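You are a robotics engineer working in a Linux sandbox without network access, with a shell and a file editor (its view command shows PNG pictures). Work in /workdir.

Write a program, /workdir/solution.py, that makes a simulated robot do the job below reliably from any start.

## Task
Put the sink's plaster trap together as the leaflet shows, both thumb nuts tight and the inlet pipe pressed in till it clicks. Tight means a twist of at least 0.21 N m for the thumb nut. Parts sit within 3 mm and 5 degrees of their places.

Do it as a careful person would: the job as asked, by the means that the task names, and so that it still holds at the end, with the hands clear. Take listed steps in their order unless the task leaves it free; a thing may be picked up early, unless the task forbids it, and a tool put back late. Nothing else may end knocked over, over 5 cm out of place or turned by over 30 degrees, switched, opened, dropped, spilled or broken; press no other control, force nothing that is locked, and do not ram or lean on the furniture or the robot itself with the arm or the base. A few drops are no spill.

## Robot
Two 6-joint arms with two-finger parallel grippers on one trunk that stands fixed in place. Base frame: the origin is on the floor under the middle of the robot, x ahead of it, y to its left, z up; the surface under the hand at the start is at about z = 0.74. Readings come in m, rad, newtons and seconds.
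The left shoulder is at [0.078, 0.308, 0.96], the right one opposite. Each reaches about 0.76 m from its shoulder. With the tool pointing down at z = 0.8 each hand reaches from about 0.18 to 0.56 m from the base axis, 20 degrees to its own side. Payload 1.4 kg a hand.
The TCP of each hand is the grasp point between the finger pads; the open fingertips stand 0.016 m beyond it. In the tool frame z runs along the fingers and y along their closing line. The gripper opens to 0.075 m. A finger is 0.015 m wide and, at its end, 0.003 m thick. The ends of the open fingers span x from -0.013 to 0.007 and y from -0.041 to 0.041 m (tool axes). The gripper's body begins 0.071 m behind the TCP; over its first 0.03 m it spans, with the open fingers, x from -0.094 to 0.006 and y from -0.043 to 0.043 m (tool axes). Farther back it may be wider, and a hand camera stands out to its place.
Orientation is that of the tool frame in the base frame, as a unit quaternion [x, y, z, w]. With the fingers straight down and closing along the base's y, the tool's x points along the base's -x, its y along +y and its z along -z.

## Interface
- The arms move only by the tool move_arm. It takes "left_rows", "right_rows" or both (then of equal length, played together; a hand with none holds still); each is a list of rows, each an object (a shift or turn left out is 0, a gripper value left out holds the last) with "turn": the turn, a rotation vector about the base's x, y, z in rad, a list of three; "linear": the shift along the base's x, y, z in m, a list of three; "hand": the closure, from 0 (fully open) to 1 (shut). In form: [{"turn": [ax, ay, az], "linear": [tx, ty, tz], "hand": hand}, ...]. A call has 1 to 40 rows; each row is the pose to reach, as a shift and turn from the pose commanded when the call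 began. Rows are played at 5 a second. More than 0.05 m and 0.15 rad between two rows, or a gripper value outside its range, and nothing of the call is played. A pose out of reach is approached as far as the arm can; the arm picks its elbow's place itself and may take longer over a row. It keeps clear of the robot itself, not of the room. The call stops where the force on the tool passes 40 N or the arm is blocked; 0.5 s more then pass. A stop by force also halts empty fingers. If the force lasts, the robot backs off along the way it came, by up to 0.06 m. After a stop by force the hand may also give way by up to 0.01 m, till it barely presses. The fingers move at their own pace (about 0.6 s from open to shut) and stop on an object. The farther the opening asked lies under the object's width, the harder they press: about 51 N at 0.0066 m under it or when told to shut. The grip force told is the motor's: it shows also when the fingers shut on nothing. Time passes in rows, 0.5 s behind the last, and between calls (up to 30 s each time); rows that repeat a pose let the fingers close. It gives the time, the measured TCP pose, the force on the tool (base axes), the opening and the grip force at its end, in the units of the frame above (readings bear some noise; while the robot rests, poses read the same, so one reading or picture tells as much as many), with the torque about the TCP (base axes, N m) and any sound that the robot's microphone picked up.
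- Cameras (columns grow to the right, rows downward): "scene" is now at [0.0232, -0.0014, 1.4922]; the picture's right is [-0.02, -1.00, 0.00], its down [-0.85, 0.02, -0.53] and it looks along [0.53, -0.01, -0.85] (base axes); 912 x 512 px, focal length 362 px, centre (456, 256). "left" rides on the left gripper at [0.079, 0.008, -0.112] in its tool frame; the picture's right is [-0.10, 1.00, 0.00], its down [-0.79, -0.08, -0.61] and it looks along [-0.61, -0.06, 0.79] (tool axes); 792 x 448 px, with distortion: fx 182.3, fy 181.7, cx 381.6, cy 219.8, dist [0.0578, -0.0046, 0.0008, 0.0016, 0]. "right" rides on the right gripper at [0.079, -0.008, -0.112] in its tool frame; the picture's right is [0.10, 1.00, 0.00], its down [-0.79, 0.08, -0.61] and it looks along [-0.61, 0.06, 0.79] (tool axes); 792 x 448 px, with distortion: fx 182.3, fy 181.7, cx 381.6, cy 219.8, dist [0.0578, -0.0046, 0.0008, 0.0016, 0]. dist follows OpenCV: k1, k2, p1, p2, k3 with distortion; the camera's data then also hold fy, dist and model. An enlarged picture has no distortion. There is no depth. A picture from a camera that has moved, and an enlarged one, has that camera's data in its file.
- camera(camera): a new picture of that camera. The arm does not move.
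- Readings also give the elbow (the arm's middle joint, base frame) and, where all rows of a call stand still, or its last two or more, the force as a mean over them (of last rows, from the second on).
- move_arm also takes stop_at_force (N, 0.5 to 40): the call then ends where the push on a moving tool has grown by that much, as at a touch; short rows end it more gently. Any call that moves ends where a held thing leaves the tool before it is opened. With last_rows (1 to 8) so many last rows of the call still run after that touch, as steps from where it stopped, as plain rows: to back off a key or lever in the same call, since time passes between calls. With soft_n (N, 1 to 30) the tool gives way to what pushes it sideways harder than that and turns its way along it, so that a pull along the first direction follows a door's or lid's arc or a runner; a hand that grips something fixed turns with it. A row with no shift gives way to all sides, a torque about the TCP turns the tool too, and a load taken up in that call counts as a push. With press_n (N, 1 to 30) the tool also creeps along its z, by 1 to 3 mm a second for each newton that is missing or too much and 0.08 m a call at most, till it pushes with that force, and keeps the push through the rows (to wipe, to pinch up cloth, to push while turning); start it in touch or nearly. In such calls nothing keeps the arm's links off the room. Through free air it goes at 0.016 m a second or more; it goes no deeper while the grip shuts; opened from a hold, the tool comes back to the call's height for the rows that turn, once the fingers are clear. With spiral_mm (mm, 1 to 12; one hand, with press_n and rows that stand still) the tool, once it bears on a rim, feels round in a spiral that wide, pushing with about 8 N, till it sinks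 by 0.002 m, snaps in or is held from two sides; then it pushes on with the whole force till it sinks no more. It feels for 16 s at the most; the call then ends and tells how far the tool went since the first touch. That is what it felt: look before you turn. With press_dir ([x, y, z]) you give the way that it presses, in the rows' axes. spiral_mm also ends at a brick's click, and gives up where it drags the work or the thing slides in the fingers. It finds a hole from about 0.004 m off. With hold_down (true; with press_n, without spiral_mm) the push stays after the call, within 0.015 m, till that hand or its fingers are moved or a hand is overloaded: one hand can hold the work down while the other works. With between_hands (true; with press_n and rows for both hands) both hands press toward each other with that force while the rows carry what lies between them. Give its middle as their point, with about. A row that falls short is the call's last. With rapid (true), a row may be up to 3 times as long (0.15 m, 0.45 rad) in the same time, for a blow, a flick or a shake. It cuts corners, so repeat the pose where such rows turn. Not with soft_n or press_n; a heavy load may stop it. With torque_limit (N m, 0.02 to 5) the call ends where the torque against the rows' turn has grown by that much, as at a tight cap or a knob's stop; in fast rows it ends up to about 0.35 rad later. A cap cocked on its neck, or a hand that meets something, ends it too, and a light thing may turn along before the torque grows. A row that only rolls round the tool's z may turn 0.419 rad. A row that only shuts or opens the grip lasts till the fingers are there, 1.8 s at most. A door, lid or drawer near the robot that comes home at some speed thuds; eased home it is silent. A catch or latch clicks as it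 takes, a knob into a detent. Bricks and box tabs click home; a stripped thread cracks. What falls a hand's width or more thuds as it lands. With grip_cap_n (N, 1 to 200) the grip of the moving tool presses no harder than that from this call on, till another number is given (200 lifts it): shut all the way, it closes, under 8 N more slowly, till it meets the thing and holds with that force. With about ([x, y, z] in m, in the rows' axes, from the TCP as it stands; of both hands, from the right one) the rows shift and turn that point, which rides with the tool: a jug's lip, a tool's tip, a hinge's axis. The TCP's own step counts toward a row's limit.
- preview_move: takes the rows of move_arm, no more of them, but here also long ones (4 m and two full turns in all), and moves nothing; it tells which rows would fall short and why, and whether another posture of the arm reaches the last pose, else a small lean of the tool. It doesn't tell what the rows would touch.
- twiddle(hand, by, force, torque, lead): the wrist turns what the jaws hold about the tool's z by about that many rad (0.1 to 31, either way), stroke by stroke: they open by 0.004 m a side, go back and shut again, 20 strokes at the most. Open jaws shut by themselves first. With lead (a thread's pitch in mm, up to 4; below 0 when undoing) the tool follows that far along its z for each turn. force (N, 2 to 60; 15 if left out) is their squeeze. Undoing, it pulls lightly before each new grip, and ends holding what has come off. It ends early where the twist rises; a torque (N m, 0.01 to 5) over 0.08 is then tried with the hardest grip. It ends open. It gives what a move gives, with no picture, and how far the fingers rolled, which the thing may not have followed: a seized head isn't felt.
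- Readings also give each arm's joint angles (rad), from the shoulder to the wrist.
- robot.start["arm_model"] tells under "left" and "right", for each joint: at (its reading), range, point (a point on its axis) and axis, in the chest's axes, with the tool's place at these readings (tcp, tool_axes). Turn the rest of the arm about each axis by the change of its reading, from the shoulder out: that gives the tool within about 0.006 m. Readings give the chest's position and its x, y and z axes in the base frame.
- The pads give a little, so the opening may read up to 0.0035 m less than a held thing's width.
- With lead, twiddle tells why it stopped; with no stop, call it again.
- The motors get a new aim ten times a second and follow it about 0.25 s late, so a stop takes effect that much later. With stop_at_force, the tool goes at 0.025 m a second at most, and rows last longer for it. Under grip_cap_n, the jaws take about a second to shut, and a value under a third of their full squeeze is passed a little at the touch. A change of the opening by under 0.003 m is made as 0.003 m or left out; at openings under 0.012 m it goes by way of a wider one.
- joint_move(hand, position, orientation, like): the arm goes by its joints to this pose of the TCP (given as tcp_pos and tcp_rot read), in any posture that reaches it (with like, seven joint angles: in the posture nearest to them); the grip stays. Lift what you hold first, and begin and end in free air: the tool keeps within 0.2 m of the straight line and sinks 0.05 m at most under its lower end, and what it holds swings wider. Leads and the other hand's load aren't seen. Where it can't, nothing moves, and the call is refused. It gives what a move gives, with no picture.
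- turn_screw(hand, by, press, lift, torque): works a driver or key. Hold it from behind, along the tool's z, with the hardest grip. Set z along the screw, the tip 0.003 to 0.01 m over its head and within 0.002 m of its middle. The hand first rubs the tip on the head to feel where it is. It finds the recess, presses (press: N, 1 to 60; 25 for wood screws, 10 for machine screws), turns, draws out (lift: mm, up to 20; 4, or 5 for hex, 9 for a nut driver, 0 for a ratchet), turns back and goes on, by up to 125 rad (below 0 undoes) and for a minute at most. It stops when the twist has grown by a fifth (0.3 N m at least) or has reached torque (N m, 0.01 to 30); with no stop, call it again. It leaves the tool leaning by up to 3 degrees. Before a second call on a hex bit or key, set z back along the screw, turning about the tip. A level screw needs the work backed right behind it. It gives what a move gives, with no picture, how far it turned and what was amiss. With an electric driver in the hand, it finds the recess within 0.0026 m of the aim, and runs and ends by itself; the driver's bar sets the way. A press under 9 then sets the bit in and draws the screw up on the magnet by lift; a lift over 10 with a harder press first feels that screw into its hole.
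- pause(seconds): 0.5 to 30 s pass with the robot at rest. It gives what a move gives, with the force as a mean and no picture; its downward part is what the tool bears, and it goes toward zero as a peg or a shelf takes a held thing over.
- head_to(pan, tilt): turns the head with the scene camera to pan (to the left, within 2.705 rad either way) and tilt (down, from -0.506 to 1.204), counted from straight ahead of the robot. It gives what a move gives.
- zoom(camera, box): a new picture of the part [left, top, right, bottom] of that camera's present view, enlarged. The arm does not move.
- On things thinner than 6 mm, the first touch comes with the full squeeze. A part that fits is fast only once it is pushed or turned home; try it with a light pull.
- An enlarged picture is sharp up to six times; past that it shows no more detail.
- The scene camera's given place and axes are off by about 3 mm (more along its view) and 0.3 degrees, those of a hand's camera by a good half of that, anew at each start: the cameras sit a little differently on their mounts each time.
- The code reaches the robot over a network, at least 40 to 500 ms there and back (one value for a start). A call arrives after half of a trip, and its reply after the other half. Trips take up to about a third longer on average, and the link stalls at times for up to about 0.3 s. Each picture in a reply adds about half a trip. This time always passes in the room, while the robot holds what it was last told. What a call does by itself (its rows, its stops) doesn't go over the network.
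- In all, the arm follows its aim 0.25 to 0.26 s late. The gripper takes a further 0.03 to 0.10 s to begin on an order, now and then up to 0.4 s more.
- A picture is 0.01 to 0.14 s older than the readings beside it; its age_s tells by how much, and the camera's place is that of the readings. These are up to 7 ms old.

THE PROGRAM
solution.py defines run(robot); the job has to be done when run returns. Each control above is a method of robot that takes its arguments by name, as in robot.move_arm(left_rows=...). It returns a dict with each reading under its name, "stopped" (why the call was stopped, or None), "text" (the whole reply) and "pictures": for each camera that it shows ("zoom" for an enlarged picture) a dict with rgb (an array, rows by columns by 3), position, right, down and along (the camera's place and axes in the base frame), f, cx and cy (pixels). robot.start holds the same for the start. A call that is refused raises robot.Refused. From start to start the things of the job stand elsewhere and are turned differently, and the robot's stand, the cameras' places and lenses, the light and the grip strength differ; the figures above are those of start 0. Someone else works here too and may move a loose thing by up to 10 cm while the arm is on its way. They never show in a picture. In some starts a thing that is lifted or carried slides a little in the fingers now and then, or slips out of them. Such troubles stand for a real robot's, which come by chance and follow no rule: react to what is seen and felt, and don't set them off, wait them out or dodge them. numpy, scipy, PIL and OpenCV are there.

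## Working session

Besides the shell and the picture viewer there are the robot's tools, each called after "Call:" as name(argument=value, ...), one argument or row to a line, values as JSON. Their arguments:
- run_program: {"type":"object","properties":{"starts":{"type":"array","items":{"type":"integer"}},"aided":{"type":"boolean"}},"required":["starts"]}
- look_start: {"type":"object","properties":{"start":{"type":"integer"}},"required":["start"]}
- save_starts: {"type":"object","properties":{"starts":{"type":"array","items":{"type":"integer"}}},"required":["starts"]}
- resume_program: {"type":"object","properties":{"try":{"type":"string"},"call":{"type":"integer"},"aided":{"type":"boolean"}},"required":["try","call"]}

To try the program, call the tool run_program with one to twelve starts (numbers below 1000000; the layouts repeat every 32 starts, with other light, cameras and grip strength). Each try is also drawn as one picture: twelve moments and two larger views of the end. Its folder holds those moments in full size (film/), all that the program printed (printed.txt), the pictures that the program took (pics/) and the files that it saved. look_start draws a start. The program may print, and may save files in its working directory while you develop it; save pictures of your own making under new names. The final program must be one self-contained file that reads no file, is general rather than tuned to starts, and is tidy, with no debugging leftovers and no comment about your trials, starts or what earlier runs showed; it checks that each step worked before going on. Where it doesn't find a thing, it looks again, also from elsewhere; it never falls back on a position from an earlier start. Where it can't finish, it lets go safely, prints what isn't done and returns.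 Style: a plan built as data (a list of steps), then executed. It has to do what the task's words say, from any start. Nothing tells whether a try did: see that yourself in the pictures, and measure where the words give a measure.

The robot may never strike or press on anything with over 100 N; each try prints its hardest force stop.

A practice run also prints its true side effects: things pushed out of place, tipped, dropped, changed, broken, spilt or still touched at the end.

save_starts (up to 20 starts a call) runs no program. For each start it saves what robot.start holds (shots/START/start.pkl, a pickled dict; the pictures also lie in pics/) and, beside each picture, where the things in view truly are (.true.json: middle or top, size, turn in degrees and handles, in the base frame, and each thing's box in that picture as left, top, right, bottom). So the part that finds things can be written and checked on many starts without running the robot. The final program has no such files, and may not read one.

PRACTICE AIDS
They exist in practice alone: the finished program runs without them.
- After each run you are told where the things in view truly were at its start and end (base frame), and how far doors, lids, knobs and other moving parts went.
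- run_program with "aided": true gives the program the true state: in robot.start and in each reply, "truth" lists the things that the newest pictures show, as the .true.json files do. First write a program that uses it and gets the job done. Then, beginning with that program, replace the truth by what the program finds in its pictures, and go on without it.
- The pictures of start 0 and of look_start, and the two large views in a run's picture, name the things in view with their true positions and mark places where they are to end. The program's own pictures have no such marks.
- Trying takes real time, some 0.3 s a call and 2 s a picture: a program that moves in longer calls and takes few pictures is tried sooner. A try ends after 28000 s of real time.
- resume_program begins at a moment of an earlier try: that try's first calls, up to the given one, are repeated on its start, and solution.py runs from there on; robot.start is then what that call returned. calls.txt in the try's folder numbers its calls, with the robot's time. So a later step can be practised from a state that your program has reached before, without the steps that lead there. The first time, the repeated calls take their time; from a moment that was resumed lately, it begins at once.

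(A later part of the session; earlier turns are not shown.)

View /workdir/runs/001_start0/pics/001_zoom.png

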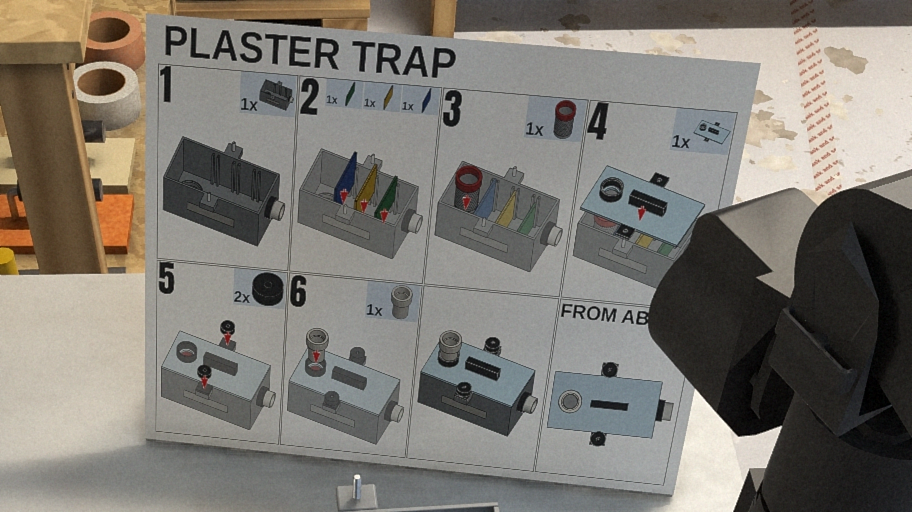

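View /workdir/runs/001_start0/pics/002_zoom.png

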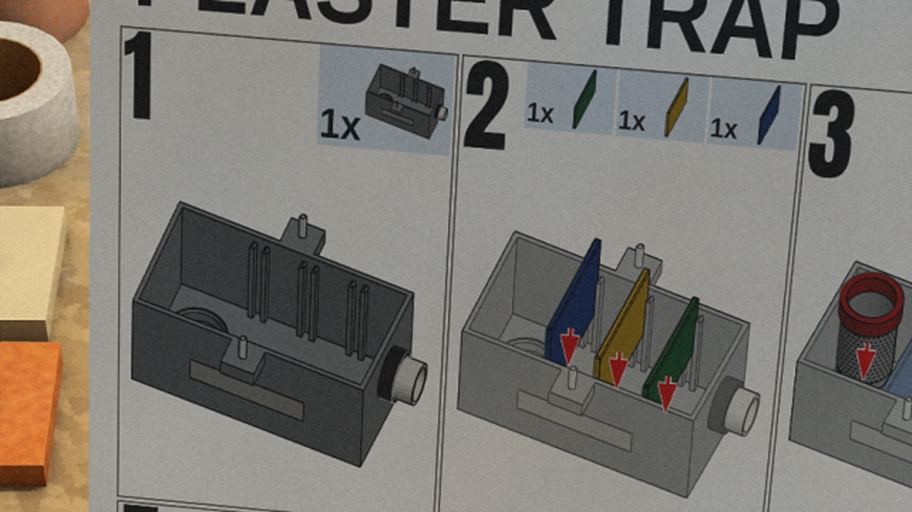

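View /workdir/runs/001_start0/pics/003_zoom.png

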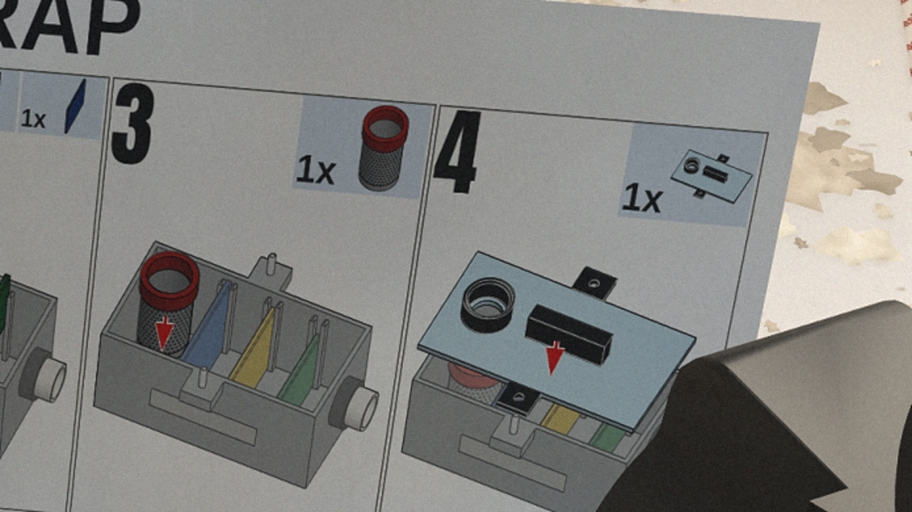

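View /workdir/runs/001_start0/pics/004_zoom.png

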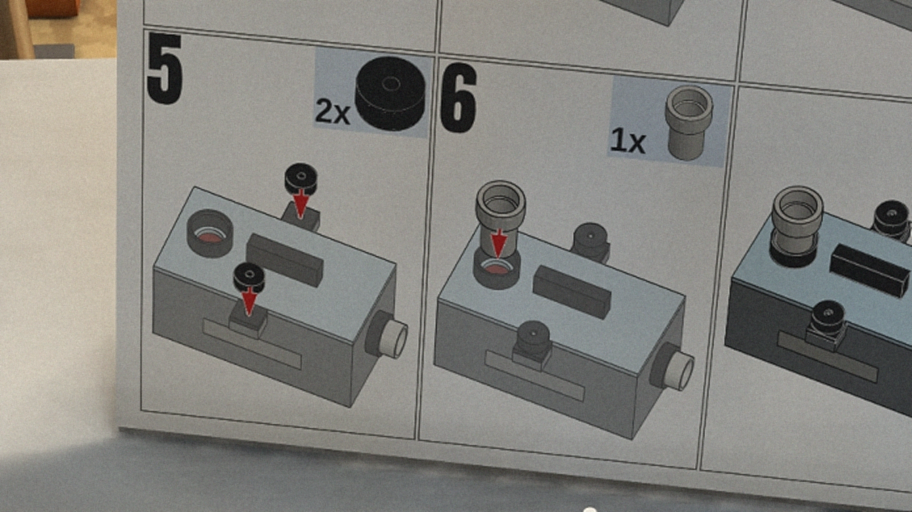

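View /workdir/runs/001_start0/pics/005_zoom.png

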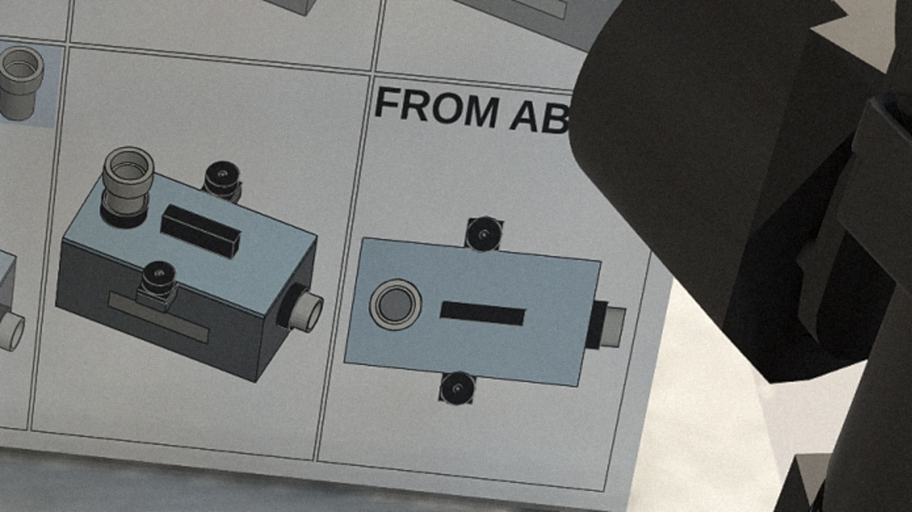

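View /workdir/runs/001_start0/pics/006_zoom.png

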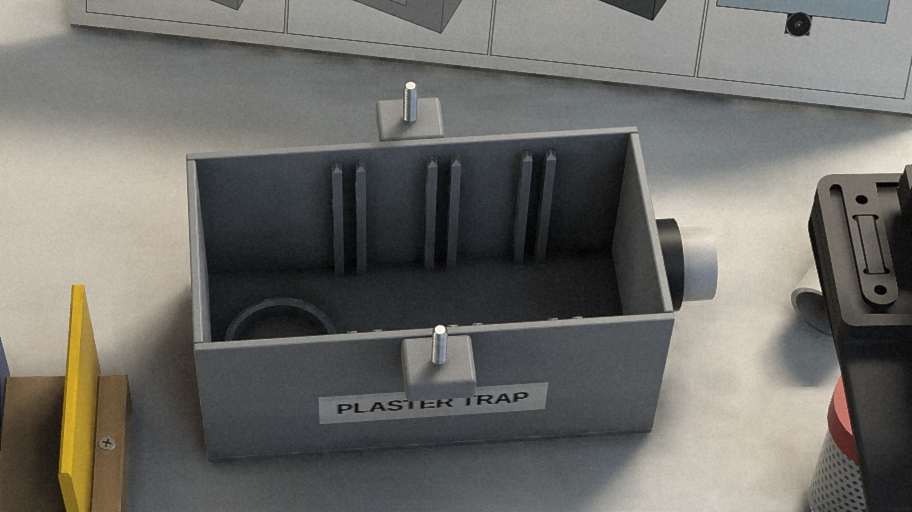

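View /workdir/runs/001_start0/pics/007_zoom.png

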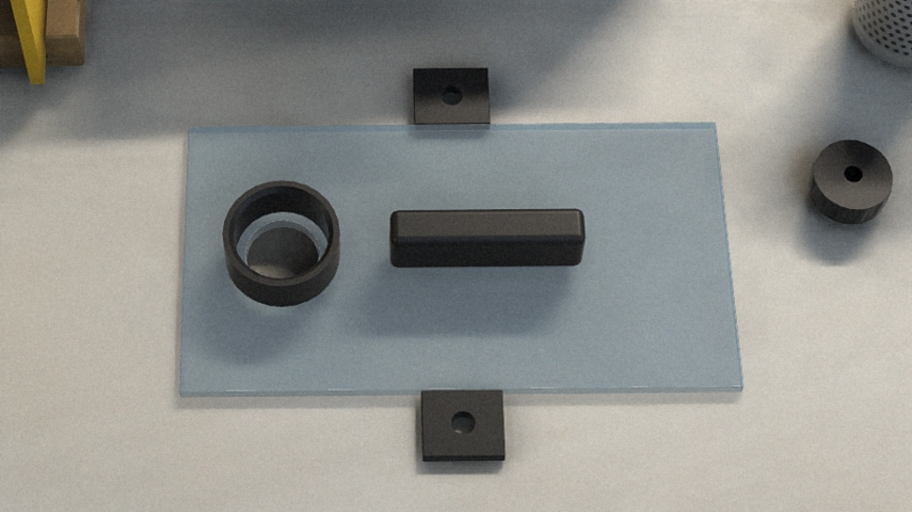

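View /workdir/runs/001_start0/pics/008_zoom.png

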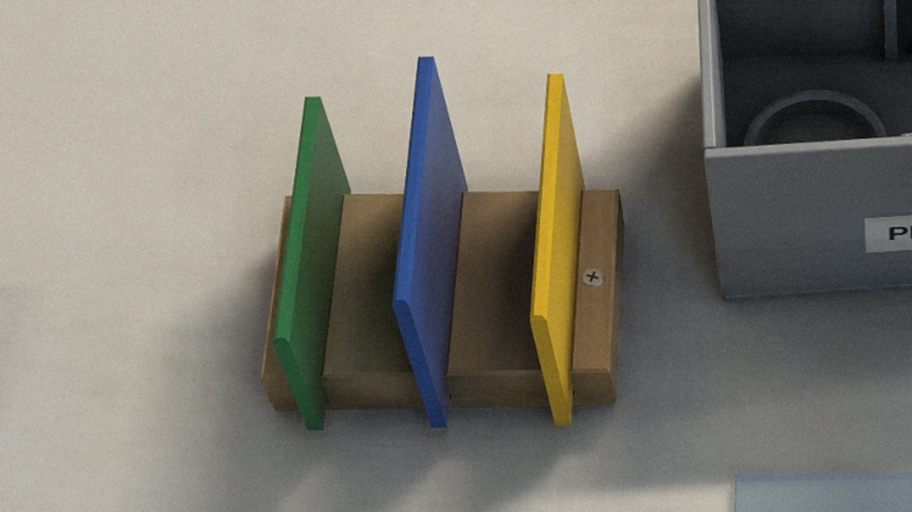

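View /workdir/runs/001_start0/film.png

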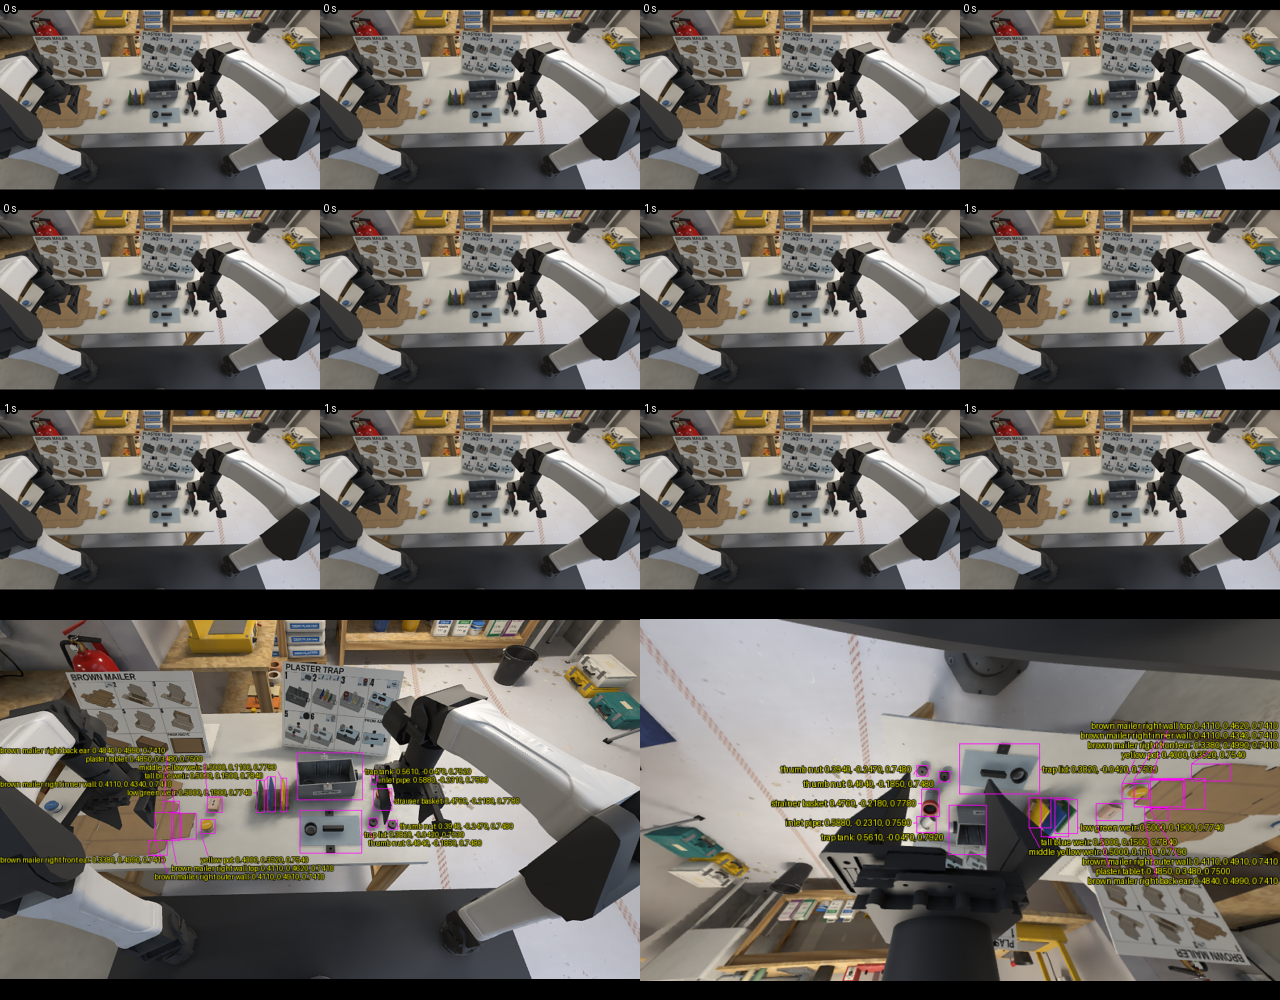

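```bash
cd /workdir; cat > /tmp/a.py <<'EOF'
import json,pickle,glob
import numpy as np
from PIL import Image
for s in range(16):
    d=pickle.load(open(f'shots/{s}/start.pkl','rb'))
    th={}
    print('---',s, d['left_tcp_pos'],d['right_tcp_pos'],d['chest position'],d['head pan, tilt'], d['pictures']['scene']['position'], d['pictures']['scene']['f'], np.round(d['arm_model']['left']['point'][0],3))
    seen=set()
    for c in ['scene','left','right']:
        t=json.load(open(f'shots/{s}/pics/000_{c}.true.json'))
        for o in t['things']:
            key=(o['name'],tuple(o['centre']))
            if key in seen: continue
            seen.add(key)
            if any(k in o['name'] for k in ['trap','weir','basket','nut','pipe']):
                print('  ',o['name'],o['centre'],o.get('size'),o.get('yaw'),o.get('tilt'),o.get('foot_top_z'))
ims=[Image.open(f'shots/{s}/pics/000_scene.png').crop((156,30,756,380)) for s in range(16)]
for k in range(2):
    W=Image.new('RGB',(1200,1400))
    for i in range(8):
        W.paste(ims[k*8+i],((i%2)*600,(i//2)*350))
    W.save(f'/tmp/m{k}.png')
EOF
python3 /tmp/a.py
```

```text
--- 0 [0.2919, 0.4178, 0.9822] [0.2783, -0.1843, 1.0101] [0.0001, -0.0, 0.9599] [-0.021, 1.007] [ 2.3200e-02 -1.4000e-03  1.4922e+00] 361.6 [ 0.06   0.3   -0.041]
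   trap tank [0.561, -0.047, 0.792] [0.221, 0.152, 0.104] -87.0 0 [0.74, 0.844]
   tall blue weir [0.5, 0.15, 0.784] [0.005, 0.094, 0.076] -90.0 0 [0.746, 0.822]
   middle yellow weir [0.5, 0.11, 0.779] [0.005, 0.094, 0.066] -90.0 0 [0.746, 0.812]
   low green weir [0.5, 0.19, 0.774] [0.005, 0.094, 0.056] -90.0 0 [0.746, 0.802]
   strainer basket [0.476, -0.218, 0.778] [0.048, 0.048, 0.076] -163.0 0 [0.74, 0.816]
   trap lid [0.382, -0.042, 0.753] [0.194, 0.152, 0.027] -91.0 0 [0.74, 0.767]
   thumb nut [0.394, -0.247, 0.748] [0.028, 0.028, 0.016] -44.0 0 [0.74, 0.756]
   thumb nut [0.404, -0.185, 0.748] [0.028, 0.028, 0.016] -117.0 0 [0.74, 0.756]
   inlet pipe [0.588, -0.231, 0.759] [0.042, 0.042, 0.058] 141.0 83 [0.735, 0.784]
--- 1 [0.2921, 0.4146, 1.0056] [0.3261, -0.2761, 0.9859] [0.0001, -0.0002, 0.9601] [-0.04, 1.016] [ 0.0227 -0.0028  1.4917] 343.5 [ 0.06   0.3   -0.041]
   trap tank [0.559, -0.057, 0.792] [0.221, 0.152, 0.104] -89.0 0 [0.74, 0.844]
   tall blue weir [0.5, 0.15, 0.784] [0.005, 0.094, 0.076] -90.0 0 [0.746, 0.822]
   middle yellow weir [0.5, 0.11, 0.779] [0.005, 0.094, 0.066] -90.0 0 [0.746, 0.812]
   low green weir [0.5, 0.19, 0.774] [0.005, 0.094, 0.056] -90.0 0 [0.746, 0.802]
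   strainer basket [0.543, -0.284, 0.778] [0.048, 0.048, 0.076] 108.0 0 [0.74, 0.816]
   trap lid [0.381, -0.044, 0.753] [0.194, 0.152, 0.027] -92.0 0 [0.74, 0.767]
   thumb nut [0.509, -0.204, 0.748] [0.028, 0.028, 0.016] 101.0 0 [0.74, 0.756]
   thumb nut [0.312, -0.212, 0.748] [0.028, 0.028, 0.016] 162.0 0 [0.74, 0.756]
   inlet pipe [0.631, -0.254, 0.759] [0.042, 0.042, 0.058] 103.0 83 [0.735, 0.784]
--- 2 [0.3119, 0.1162, 0.9856] [0.2434, -0.1209, 1.033] [0.0001, 0.0001, 0.9601] [-0.035, 1.052] [ 0.0203 -0.0023  1.4893] 361.7 [ 0.06   0.3   -0.041]
   trap tank [0.481, -0.065, 0.792] [0.221, 0.152, 0.104] -180.0 0 [0.74, 0.844]
   tall blue weir [0.7, 0.0, 0.784] [0.005, 0.094, 0.076] 180.0 0 [0.746, 0.822]
   middle yellow weir [0.66, 0.0, 0.779] [0.005, 0.094, 0.066] 180.0 0 [0.746, 0.812]
   low green weir [0.74, 0.0, 0.774] [0.005, 0.094, 0.056] 180.0 0 [0.746, 0.802]
   strainer basket [0.275, -0.226, 0.778] [0.048, 0.048, 0.076] -51.0 0 [0.74, 0.816]
   trap lid [0.521, 0.138, 0.753] [0.194, 0.152, 0.027] 179.0 0 [0.74, 0.767]
   thumb nut [0.362, 0.168, 0.748] [0.028, 0.028, 0.016] -124.0 0 [0.74, 0.756]
   thumb nut [0.279, 0.062, 0.748] [0.028, 0.028, 0.016] 142.0 0 [0.74, 0.756]
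   inlet pipe [0.281, -0.025, 0.759] [0.042, 0.042, 0.058] 40.0 83 [0.735, 0.784]
   trap leaflet [0.549, -0.281, 0.873] [0.42, 0.193, 0.265] 176.0 0 [0.74, 1.005]
--- 3 [0.2949, 0.4134, 0.9825] [0.2971, -0.2589, 0.9843] [-0.0001, -0.0, 0.9598] [-0.496, 1.147] [ 0.0067 -0.0284  1.4833] 334.3 [ 0.06   0.3   -0.041]
   trap tank [0.626, -0.049, 0.792] [0.221, 0.152, 0.104] -87.0 0 [0.74, 0.844]
   tall blue weir [0.55, 0.15, 0.784] [0.005, 0.094, 0.076] -90.0 0 [0.746, 0.822]
   middle yellow weir [0.55, 0.11, 0.779] [0.005, 0.094, 0.066] -90.0 0 [0.746, 0.812]
   low green weir [0.55, 0.19, 0.774] [0.005, 0.094, 0.056] -90.0 0 [0.746, 0.802]
   strainer basket [0.458, -0.274, 0.778] [0.048, 0.048, 0.076] 108.0 0 [0.74, 0.816]
   trap lid [0.437, -0.061, 0.753] [0.194, 0.152, 0.027] -85.0 0 [0.74, 0.767]
   thumb nut [0.389, -0.266, 0.748] [0.028, 0.028, 0.016] -100.0 0 [0.74, 0.756]
   thumb nut [0.537, -0.273, 0.748] [0.028, 0.028, 0.016] 83.0 0 [0.74, 0.756]
   inlet pipe [0.634, -0.262, 0.759] [0.042, 0.042, 0.058] -37.0 83 [0.735, 0.784]
--- 4 [0.2958, 0.4137, 0.9824] [0.3563, -0.238, 0.9847] [-0.0, -0.0001, 0.9599] [-0.155, 1.07] [ 0.0184 -0.01    1.488 ] 398.2 [ 0.06   0.3   -0.041]
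   trap tank [0.578, -0.05, 0.792] [0.221, 0.152, 0.104] -93.0 0 [0.74, 0.844]
   tall blue weir [0.5, 0.15, 0.784] [0.005, 0.094, 0.076] -90.0 0 [0.746, 0.822]
   middle yellow weir [0.5, 0.11, 0.779] [0.005, 0.094, 0.066] -90.0 0 [0.746, 0.812]
   low green weir [0.5, 0.19, 0.774] [0.005, 0.094, 0.056] -90.0 0 [0.746, 0.802]
   strainer basket [0.495, -0.245, 0.778] [0.048, 0.048, 0.076] 68.0 0 [0.74, 0.816]
   trap lid [0.387, -0.053, 0.753] [0.194, 0.152, 0.027] -93.0 0 [0.74, 0.767]
   thumb nut [0.308, -0.245, 0.748] [0.028, 0.028, 0.016] -61.0 0 [0.74, 0.756]
   thumb nut [0.385, -0.215, 0.748] [0.028, 0.028, 0.016] -137.0 0 [0.74, 0.756]
   inlet pipe [0.658, -0.279, 0.759] [0.042, 0.042, 0.058] -152.0 83 [0.735, 0.784]
--- 5 [0.2718, 0.0409, 0.9863] [0.2832, -0.1753, 1.0254] [-0.0, -0.0002, 0.96] [0.079, 1.105] [0.0165 0.0049 1.4858] 338.5 [ 0.06   0.3   -0.041]
   trap tank [0.539, -0.048, 0.792] [0.221, 0.152, 0.104] -89.0 0 [0.74, 0.844]
   tall blue weir [0.45, 0.15, 0.784] [0.005, 0.094, 0.076] -90.0 0 [0.746, 0.822]
   middle yellow weir [0.45, 0.11, 0.779] [0.005, 0.094, 0.066] -90.0 0 [0.746, 0.812]
   low green weir [0.45, 0.19, 0.774] [0.005, 0.094, 0.056] -90.0 0 [0.746, 0.802]
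   strainer basket [0.515, -0.216, 0.778] [0.048, 0.048, 0.076] -150.0 0 [0.74, 0.816]
   trap lid [0.306, -0.051, 0.753] [0.194, 0.152, 0.027] -111.0 0 [0.74, 0.767]
   thumb nut [0.571, -0.292, 0.748] [0.028, 0.028, 0.016] -43.0 0 [0.74, 0.756]
   thumb nut [0.321, -0.223, 0.748] [0.028, 0.028, 0.016] -131.0 0 [0.74, 0.756]
   inlet pipe [0.408, -0.239, 0.759] [0.042, 0.042, 0.058] 89.0 83 [0.735, 0.784]
--- 6 [0.3073, 0.1362, 0.9845] [0.2938, -0.1591, 1.0052] [-0.0, -0.0003, 0.96] [0.101, 1.047] [0.0203 0.0067 1.4896] 357.5 [ 0.06   0.3   -0.041]
   trap tank [0.494, -0.082, 0.792] [0.221, 0.152, 0.104] 180.0 0 [0.74, 0.844]
   tall blue weir [0.7, 0.0, 0.784] [0.005, 0.094, 0.076] 180.0 0 [0.746, 0.822]
   middle yellow weir [0.66, 0.0, 0.779] [0.005, 0.094, 0.066] 180.0 0 [0.746, 0.812]
   low green weir [0.74, 0.0, 0.774] [0.005, 0.094, 0.056] 180.0 0 [0.746, 0.802]
   strainer basket [0.315, -0.09, 0.778] [0.048, 0.048, 0.076] 122.0 0 [0.74, 0.816]
   trap lid [0.517, 0.121, 0.753] [0.194, 0.152, 0.027] 173.0 0 [0.74, 0.767]
   thumb nut [0.371, 0.137, 0.748] [0.028, 0.028, 0.016] 17.0 0 [0.74, 0.756]
   thumb nut [0.239, 0.135, 0.748] [0.028, 0.028, 0.016] -99.0 0 [0.74, 0.756]
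   inlet pipe [0.293, 0.078, 0.759] [0.042, 0.042, 0.058] 94.0 83 [0.735, 0.784]
   trap leaflet [0.579, -0.307, 0.873] [0.42, 0.193, 0.265] 179.0 0 [0.74, 1.005]
--- 7 [0.2763, 0.4404, 0.9836] [0.2462, -0.482, 0.9838] [0.0001, 0.0, 0.96] [0.169, 0.983] [0.0238 0.0119 1.494 ] 400.9 [ 0.06   0.3   -0.041]
   trap tank [0.627, 0.002, 0.792] [0.221, 0.152, 0.104] -90.0 0 [0.74, 0.844]
   tall blue weir [0.55, 0.2, 0.784] [0.005, 0.094, 0.076] -90.0 0 [0.746, 0.822]
   middle yellow weir [0.55, 0.16, 0.779] [0.005, 0.094, 0.066] -90.0 0 [0.746, 0.812]
   low green weir [0.55, 0.24, 0.774] [0.005, 0.094, 0.056] -90.0 0 [0.746, 0.802]
   strainer basket [0.489, -0.133, 0.778] [0.048, 0.048, 0.076] 160.0 0 [0.74, 0.816]
   trap lid [0.429, -0.001, 0.753] [0.194, 0.152, 0.027] -180.0 0 [0.74, 0.767]
   thumb nut [0.588, -0.195, 0.748] [0.028, 0.028, 0.016] -24.0 0 [0.74, 0.756]
   thumb nut [0.694, -0.196, 0.748] [0.028, 0.028, 0.016] 144.0 0 [0.74, 0.756]
   inlet pipe [0.379, -0.187, 0.759] [0.042, 0.042, 0.058] 180.0 83 [0.735, 0.784]
--- 8 [0.2727, 0.4548, 0.9831] [0.3044, -0.1353, 1.0099] [0.0001, -0.0, 0.96] [0.031, 0.997] [0.0238 0.0021 1.493 ] 309.8 [ 0.06   0.3   -0.041]
   trap tank [0.619, 0.018, 0.792] [0.221, 0.152, 0.104] -96.0 0 [0.74, 0.844]
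   tall blue weir [0.55, 0.25, 0.784] [0.005, 0.094, 0.076] -90.0 0 [0.746, 0.822]
   middle yellow weir [0.55, 0.21, 0.779] [0.005, 0.094, 0.066] -90.0 0 [0.746, 0.812]
   low green weir [0.55, 0.29, 0.774] [0.005, 0.094, 0.056] -90.0 0 [0.746, 0.802]
   strainer basket [0.482, -0.105, 0.778] [0.048, 0.048, 0.076] -57.0 0 [0.74, 0.816]
   trap lid [0.428, 0.054, 0.753] [0.194, 0.152, 0.027] -86.0 0 [0.74, 0.767]
   thumb nut [0.533, -0.171, 0.748] [0.028, 0.028, 0.016] 4.0 0 [0.74, 0.756]
   thumb nut [0.69, -0.155, 0.748] [0.028, 0.028, 0.016] -94.0 0 [0.74, 0.756]
   inlet pipe [0.601, -0.154, 0.759] [0.042, 0.042, 0.058] 131.0 83 [0.735, 0.784]
--- 9 [0.2954, 0.4039, 0.9826] [0.3199, -0.2311, 1.0132] [-0.0001, 0.0, 0.96] [0.239, 1.054] [0.0182 0.0157 1.4891] 337.1 [ 0.06   0.3   -0.041]
   trap tank [0.53, -0.057, 0.792] [0.221, 0.152, 0.104] -86.0 0 [0.74, 0.844]
   tall blue weir [0.45, 0.15, 0.784] [0.005, 0.094, 0.076] -90.0 0 [0.746, 0.822]
   middle yellow weir [0.45, 0.11, 0.779] [0.005, 0.094, 0.066] -90.0 0 [0.746, 0.812]
   low green weir [0.45, 0.19, 0.774] [0.005, 0.094, 0.056] -90.0 0 [0.746, 0.802]
   strainer basket [0.482, -0.238, 0.778] [0.048, 0.048, 0.076] -173.0 0 [0.74, 0.816]
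   trap lid [0.329, -0.079, 0.753] [0.194, 0.152, 0.027] -85.0 0 [0.74, 0.767]
   thumb nut [0.244, -0.243, 0.748] [0.028, 0.028, 0.016] 122.0 0 [0.74, 0.756]
   thumb nut [0.619, -0.224, 0.748] [0.028, 0.028, 0.016] 93.0 0 [0.74, 0.756]
   inlet pipe [0.343, -0.231, 0.759] [0.042, 0.042, 0.058] -163.0 83 [0.735, 0.784]
--- 10 [0.2899, 0.4212, 0.9833] [0.3143, -0.2401, 0.9851] [0.0001, 0.0002, 0.9602] [0.089, 1.042] [0.0207 0.006  1.49  ] 319.2 [ 0.06   0.3   -0.041]
   trap tank [0.574, -0.05, 0.792] [0.221, 0.152, 0.104] -91.0 0 [0.74, 0.844]
   tall blue weir [0.5, 0.2, 0.784] [0.005, 0.094, 0.076] -90.0 0 [0.746, 0.822]
   middle yellow weir [0.5, 0.16, 0.779] [0.005, 0.094, 0.066] -90.0 0 [0.746, 0.812]
   low green weir [0.5, 0.24, 0.774] [0.005, 0.094, 0.056] -90.0 0 [0.746, 0.802]
   strainer basket [0.586, -0.232, 0.778] [0.048, 0.048, 0.076] 60.0 0 [0.74, 0.816]
   trap lid [0.367, -0.018, 0.753] [0.194, 0.152, 0.027] -90.0 0 [0.74, 0.767]
   thumb nut [0.303, -0.191, 0.748] [0.028, 0.028, 0.016] 66.0 0 [0.74, 0.756]
   thumb nut [0.432, -0.152, 0.748] [0.028, 0.028, 0.016] 80.0 0 [0.74, 0.756]
   inlet pipe [0.359, -0.214, 0.759] [0.042, 0.042, 0.058] 91.0 83 [0.735, 0.784]
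--- 11 [0.2934, 0.1524, 0.9861] [0.3063, -0.1375, 0.9853] [0.0001, -0.0, 0.9598] [-0.056, 1.04] [ 0.021  -0.0038  1.49  ] 337.9 [ 0.06   0.3   -0.041]
   trap tank [0.463, -0.069, 0.792] [0.221, 0.152, 0.104] -175.0 0 [0.74, 0.844]
   tall blue weir [0.7, 0.0, 0.784] [0.005, 0.094, 0.076] 180.0 0 [0.746, 0.822]
   middle yellow weir [0.66, 0.0, 0.779] [0.005, 0.094, 0.066] 180.0 0 [0.746, 0.812]
   low green weir [0.74, 0.0, 0.774] [0.005, 0.094, 0.056] 180.0 0 [0.746, 0.802]
   strainer basket [0.343, 0.077, 0.778] [0.048, 0.048, 0.076] 94.0 0 [0.74, 0.816]
   trap lid [0.727, 0.158, 0.753] [0.194, 0.152, 0.027] -179.0 0 [0.74, 0.767]
   thumb nut [0.306, 0.166, 0.748] [0.028, 0.028, 0.016] 8.0 0 [0.74, 0.756]
   thumb nut [0.307, -0.013, 0.748] [0.028, 0.028, 0.016] -90.0 0 [0.74, 0.756]
   inlet pipe [0.444, 0.086, 0.759] [0.042, 0.042, 0.058] -105.0 83 [0.735, 0.784]
   trap leaflet [0.521, -0.313, 0.873] [0.42, 0.193, 0.265] -179.0 0 [0.74, 1.005]
--- 12 [0.2713, 0.0398, 0.9858] [0.3318, -0.213, 0.9846] [0.0001, 0.0001, 0.9598] [-0.243, 1.052] [ 0.0184 -0.0159  1.4892] 376.8 [ 0.06   0.3   -0.041]
   trap tank [0.523, -0.058, 0.792] [0.221, 0.152, 0.104] -91.0 0 [0.74, 0.844]
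   tall blue weir [0.45, 0.15, 0.784] [0.005, 0.094, 0.076] -90.0 0 [0.746, 0.822]
   middle yellow weir [0.45, 0.11, 0.779] [0.005, 0.094, 0.066] -90.0 0 [0.746, 0.812]
   low green weir [0.45, 0.19, 0.774] [0.005, 0.094, 0.056] -90.0 0 [0.746, 0.802]
   strainer basket [0.57, -0.272, 0.778] [0.048, 0.048, 0.076] -106.0 0 [0.74, 0.816]
   trap lid [0.338, -0.045, 0.753] [0.194, 0.152, 0.027] -90.0 0 [0.74, 0.767]
   thumb nut [0.327, -0.205, 0.748] [0.028, 0.028, 0.016] 15.0 0 [0.74, 0.756]
   thumb nut [0.366, -0.303, 0.748] [0.028, 0.028, 0.016] -118.0 0 [0.74, 0.756]
   inlet pipe [0.444, -0.267, 0.759] [0.042, 0.042, 0.058] 109.0 83 [0.735, 0.784]
--- 13 [0.3014, 0.396, 0.9816] [0.2772, -0.2813, 1.0293] [0.0, 0.0001, 0.9601] [-0.209, 1.035] [ 0.02   -0.014   1.4904] 353.0 [ 0.06   0.3   -0.041]
   trap tank [0.576, -0.117, 0.792] [0.221, 0.152, 0.104] -89.0 0 [0.74, 0.844]
   tall blue weir [0.5, 0.1, 0.784] [0.005, 0.094, 0.076] -90.0 0 [0.746, 0.822]
   middle yellow weir [0.5, 0.06, 0.779] [0.005, 0.094, 0.066] -90.0 0 [0.746, 0.812]
   low green weir [0.5, 0.14, 0.774] [0.005, 0.094, 0.056] -90.0 0 [0.746, 0.802]
   strainer basket [0.446, -0.265, 0.778] [0.048, 0.048, 0.076] 23.0 0 [0.74, 0.816]
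   trap lid [0.372, -0.072, 0.753] [0.194, 0.152, 0.027] 104.0 0 [0.74, 0.767]
   thumb nut [0.376, -0.278, 0.748] [0.028, 0.028, 0.016] 55.0 0 [0.74, 0.756]
   thumb nut [0.534, -0.328, 0.748] [0.028, 0.028, 0.016] 59.0 0 [0.74, 0.756]
   inlet pipe [0.653, -0.274, 0.759] [0.042, 0.042, 0.058] 15.0 83 [0.735, 0.784]
--- 14 [0.2668, 0.0704, 0.9846] [0.3006, -0.2543, 1.0071] [-0.0002, 0.0001, 0.9599] [-0.106, 1.038] [ 0.0209 -0.0072  1.4901] 381.5 [ 0.06   0.3   -0.041]
   trap tank [0.523, -0.061, 0.792] [0.221, 0.152, 0.104] -100.0 0 [0.74, 0.844]
   tall blue weir [0.45, 0.15, 0.784] [0.005, 0.094, 0.076] -90.0 0 [0.746, 0.822]
   middle yellow weir [0.45, 0.11, 0.779] [0.005, 0.094, 0.066] -90.0 0 [0.746, 0.812]
   low green weir [0.45, 0.19, 0.774] [0.005, 0.094, 0.056] -90.0 0 [0.746, 0.802]
   strainer basket [0.45, -0.256, 0.778] [0.048, 0.048, 0.076] 76.0 0 [0.74, 0.816]
   trap lid [0.338, -0.045, 0.753] [0.194, 0.152, 0.027] -90.0 0 [0.74, 0.767]
   thumb nut [0.335, -0.251, 0.748] [0.028, 0.028, 0.016] -14.0 0 [0.74, 0.756]
   thumb nut [0.394, -0.194, 0.748] [0.028, 0.028, 0.016] 97.0 0 [0.74, 0.756]
   inlet pipe [0.582, -0.253, 0.759] [0.042, 0.042, 0.058] -114.0 83 [0.735, 0.784]
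--- 15 [0.2813, 0.4385, 0.9833] [0.3337, -0.2101, 0.9847] [-0.0, -0.0, 0.9599] [-0.141, 1.045] [ 0.0201 -0.0094  1.4897] 318.9 [ 0.06   0.3   -0.041]
   trap tank [0.574, -0.001, 0.792] [0.221, 0.152, 0.104] -89.0 0 [0.74, 0.844]
   tall blue weir [0.5, 0.2, 0.784] [0.005, 0.094, 0.076] -90.0 0 [0.746, 0.822]
   middle yellow weir [0.5, 0.16, 0.779] [0.005, 0.094, 0.066] -90.0 0 [0.746, 0.812]
   low green weir [0.5, 0.24, 0.774] [0.005, 0.094, 0.056] -90.0 0 [0.746, 0.802]
   strainer basket [0.625, -0.162, 0.778] [0.048, 0.048, 0.076] 21.0 0 [0.74, 0.816]
   trap lid [0.374, 0.004, 0.753] [0.194, 0.152, 0.027] -113.0 0 [0.74, 0.767]
   thumb nut [0.573, -0.228, 0.748] [0.028, 0.028, 0.016] 58.0 0 [0.74, 0.756]
   thumb nut [0.506, -0.207, 0.748] [0.028, 0.028, 0.016] -143.0 0 [0.74, 0.756]
   inlet pipe [0.385, -0.186, 0.759] [0.042, 0.042, 0.058] 44.0 83 [0.735, 0.784]
```

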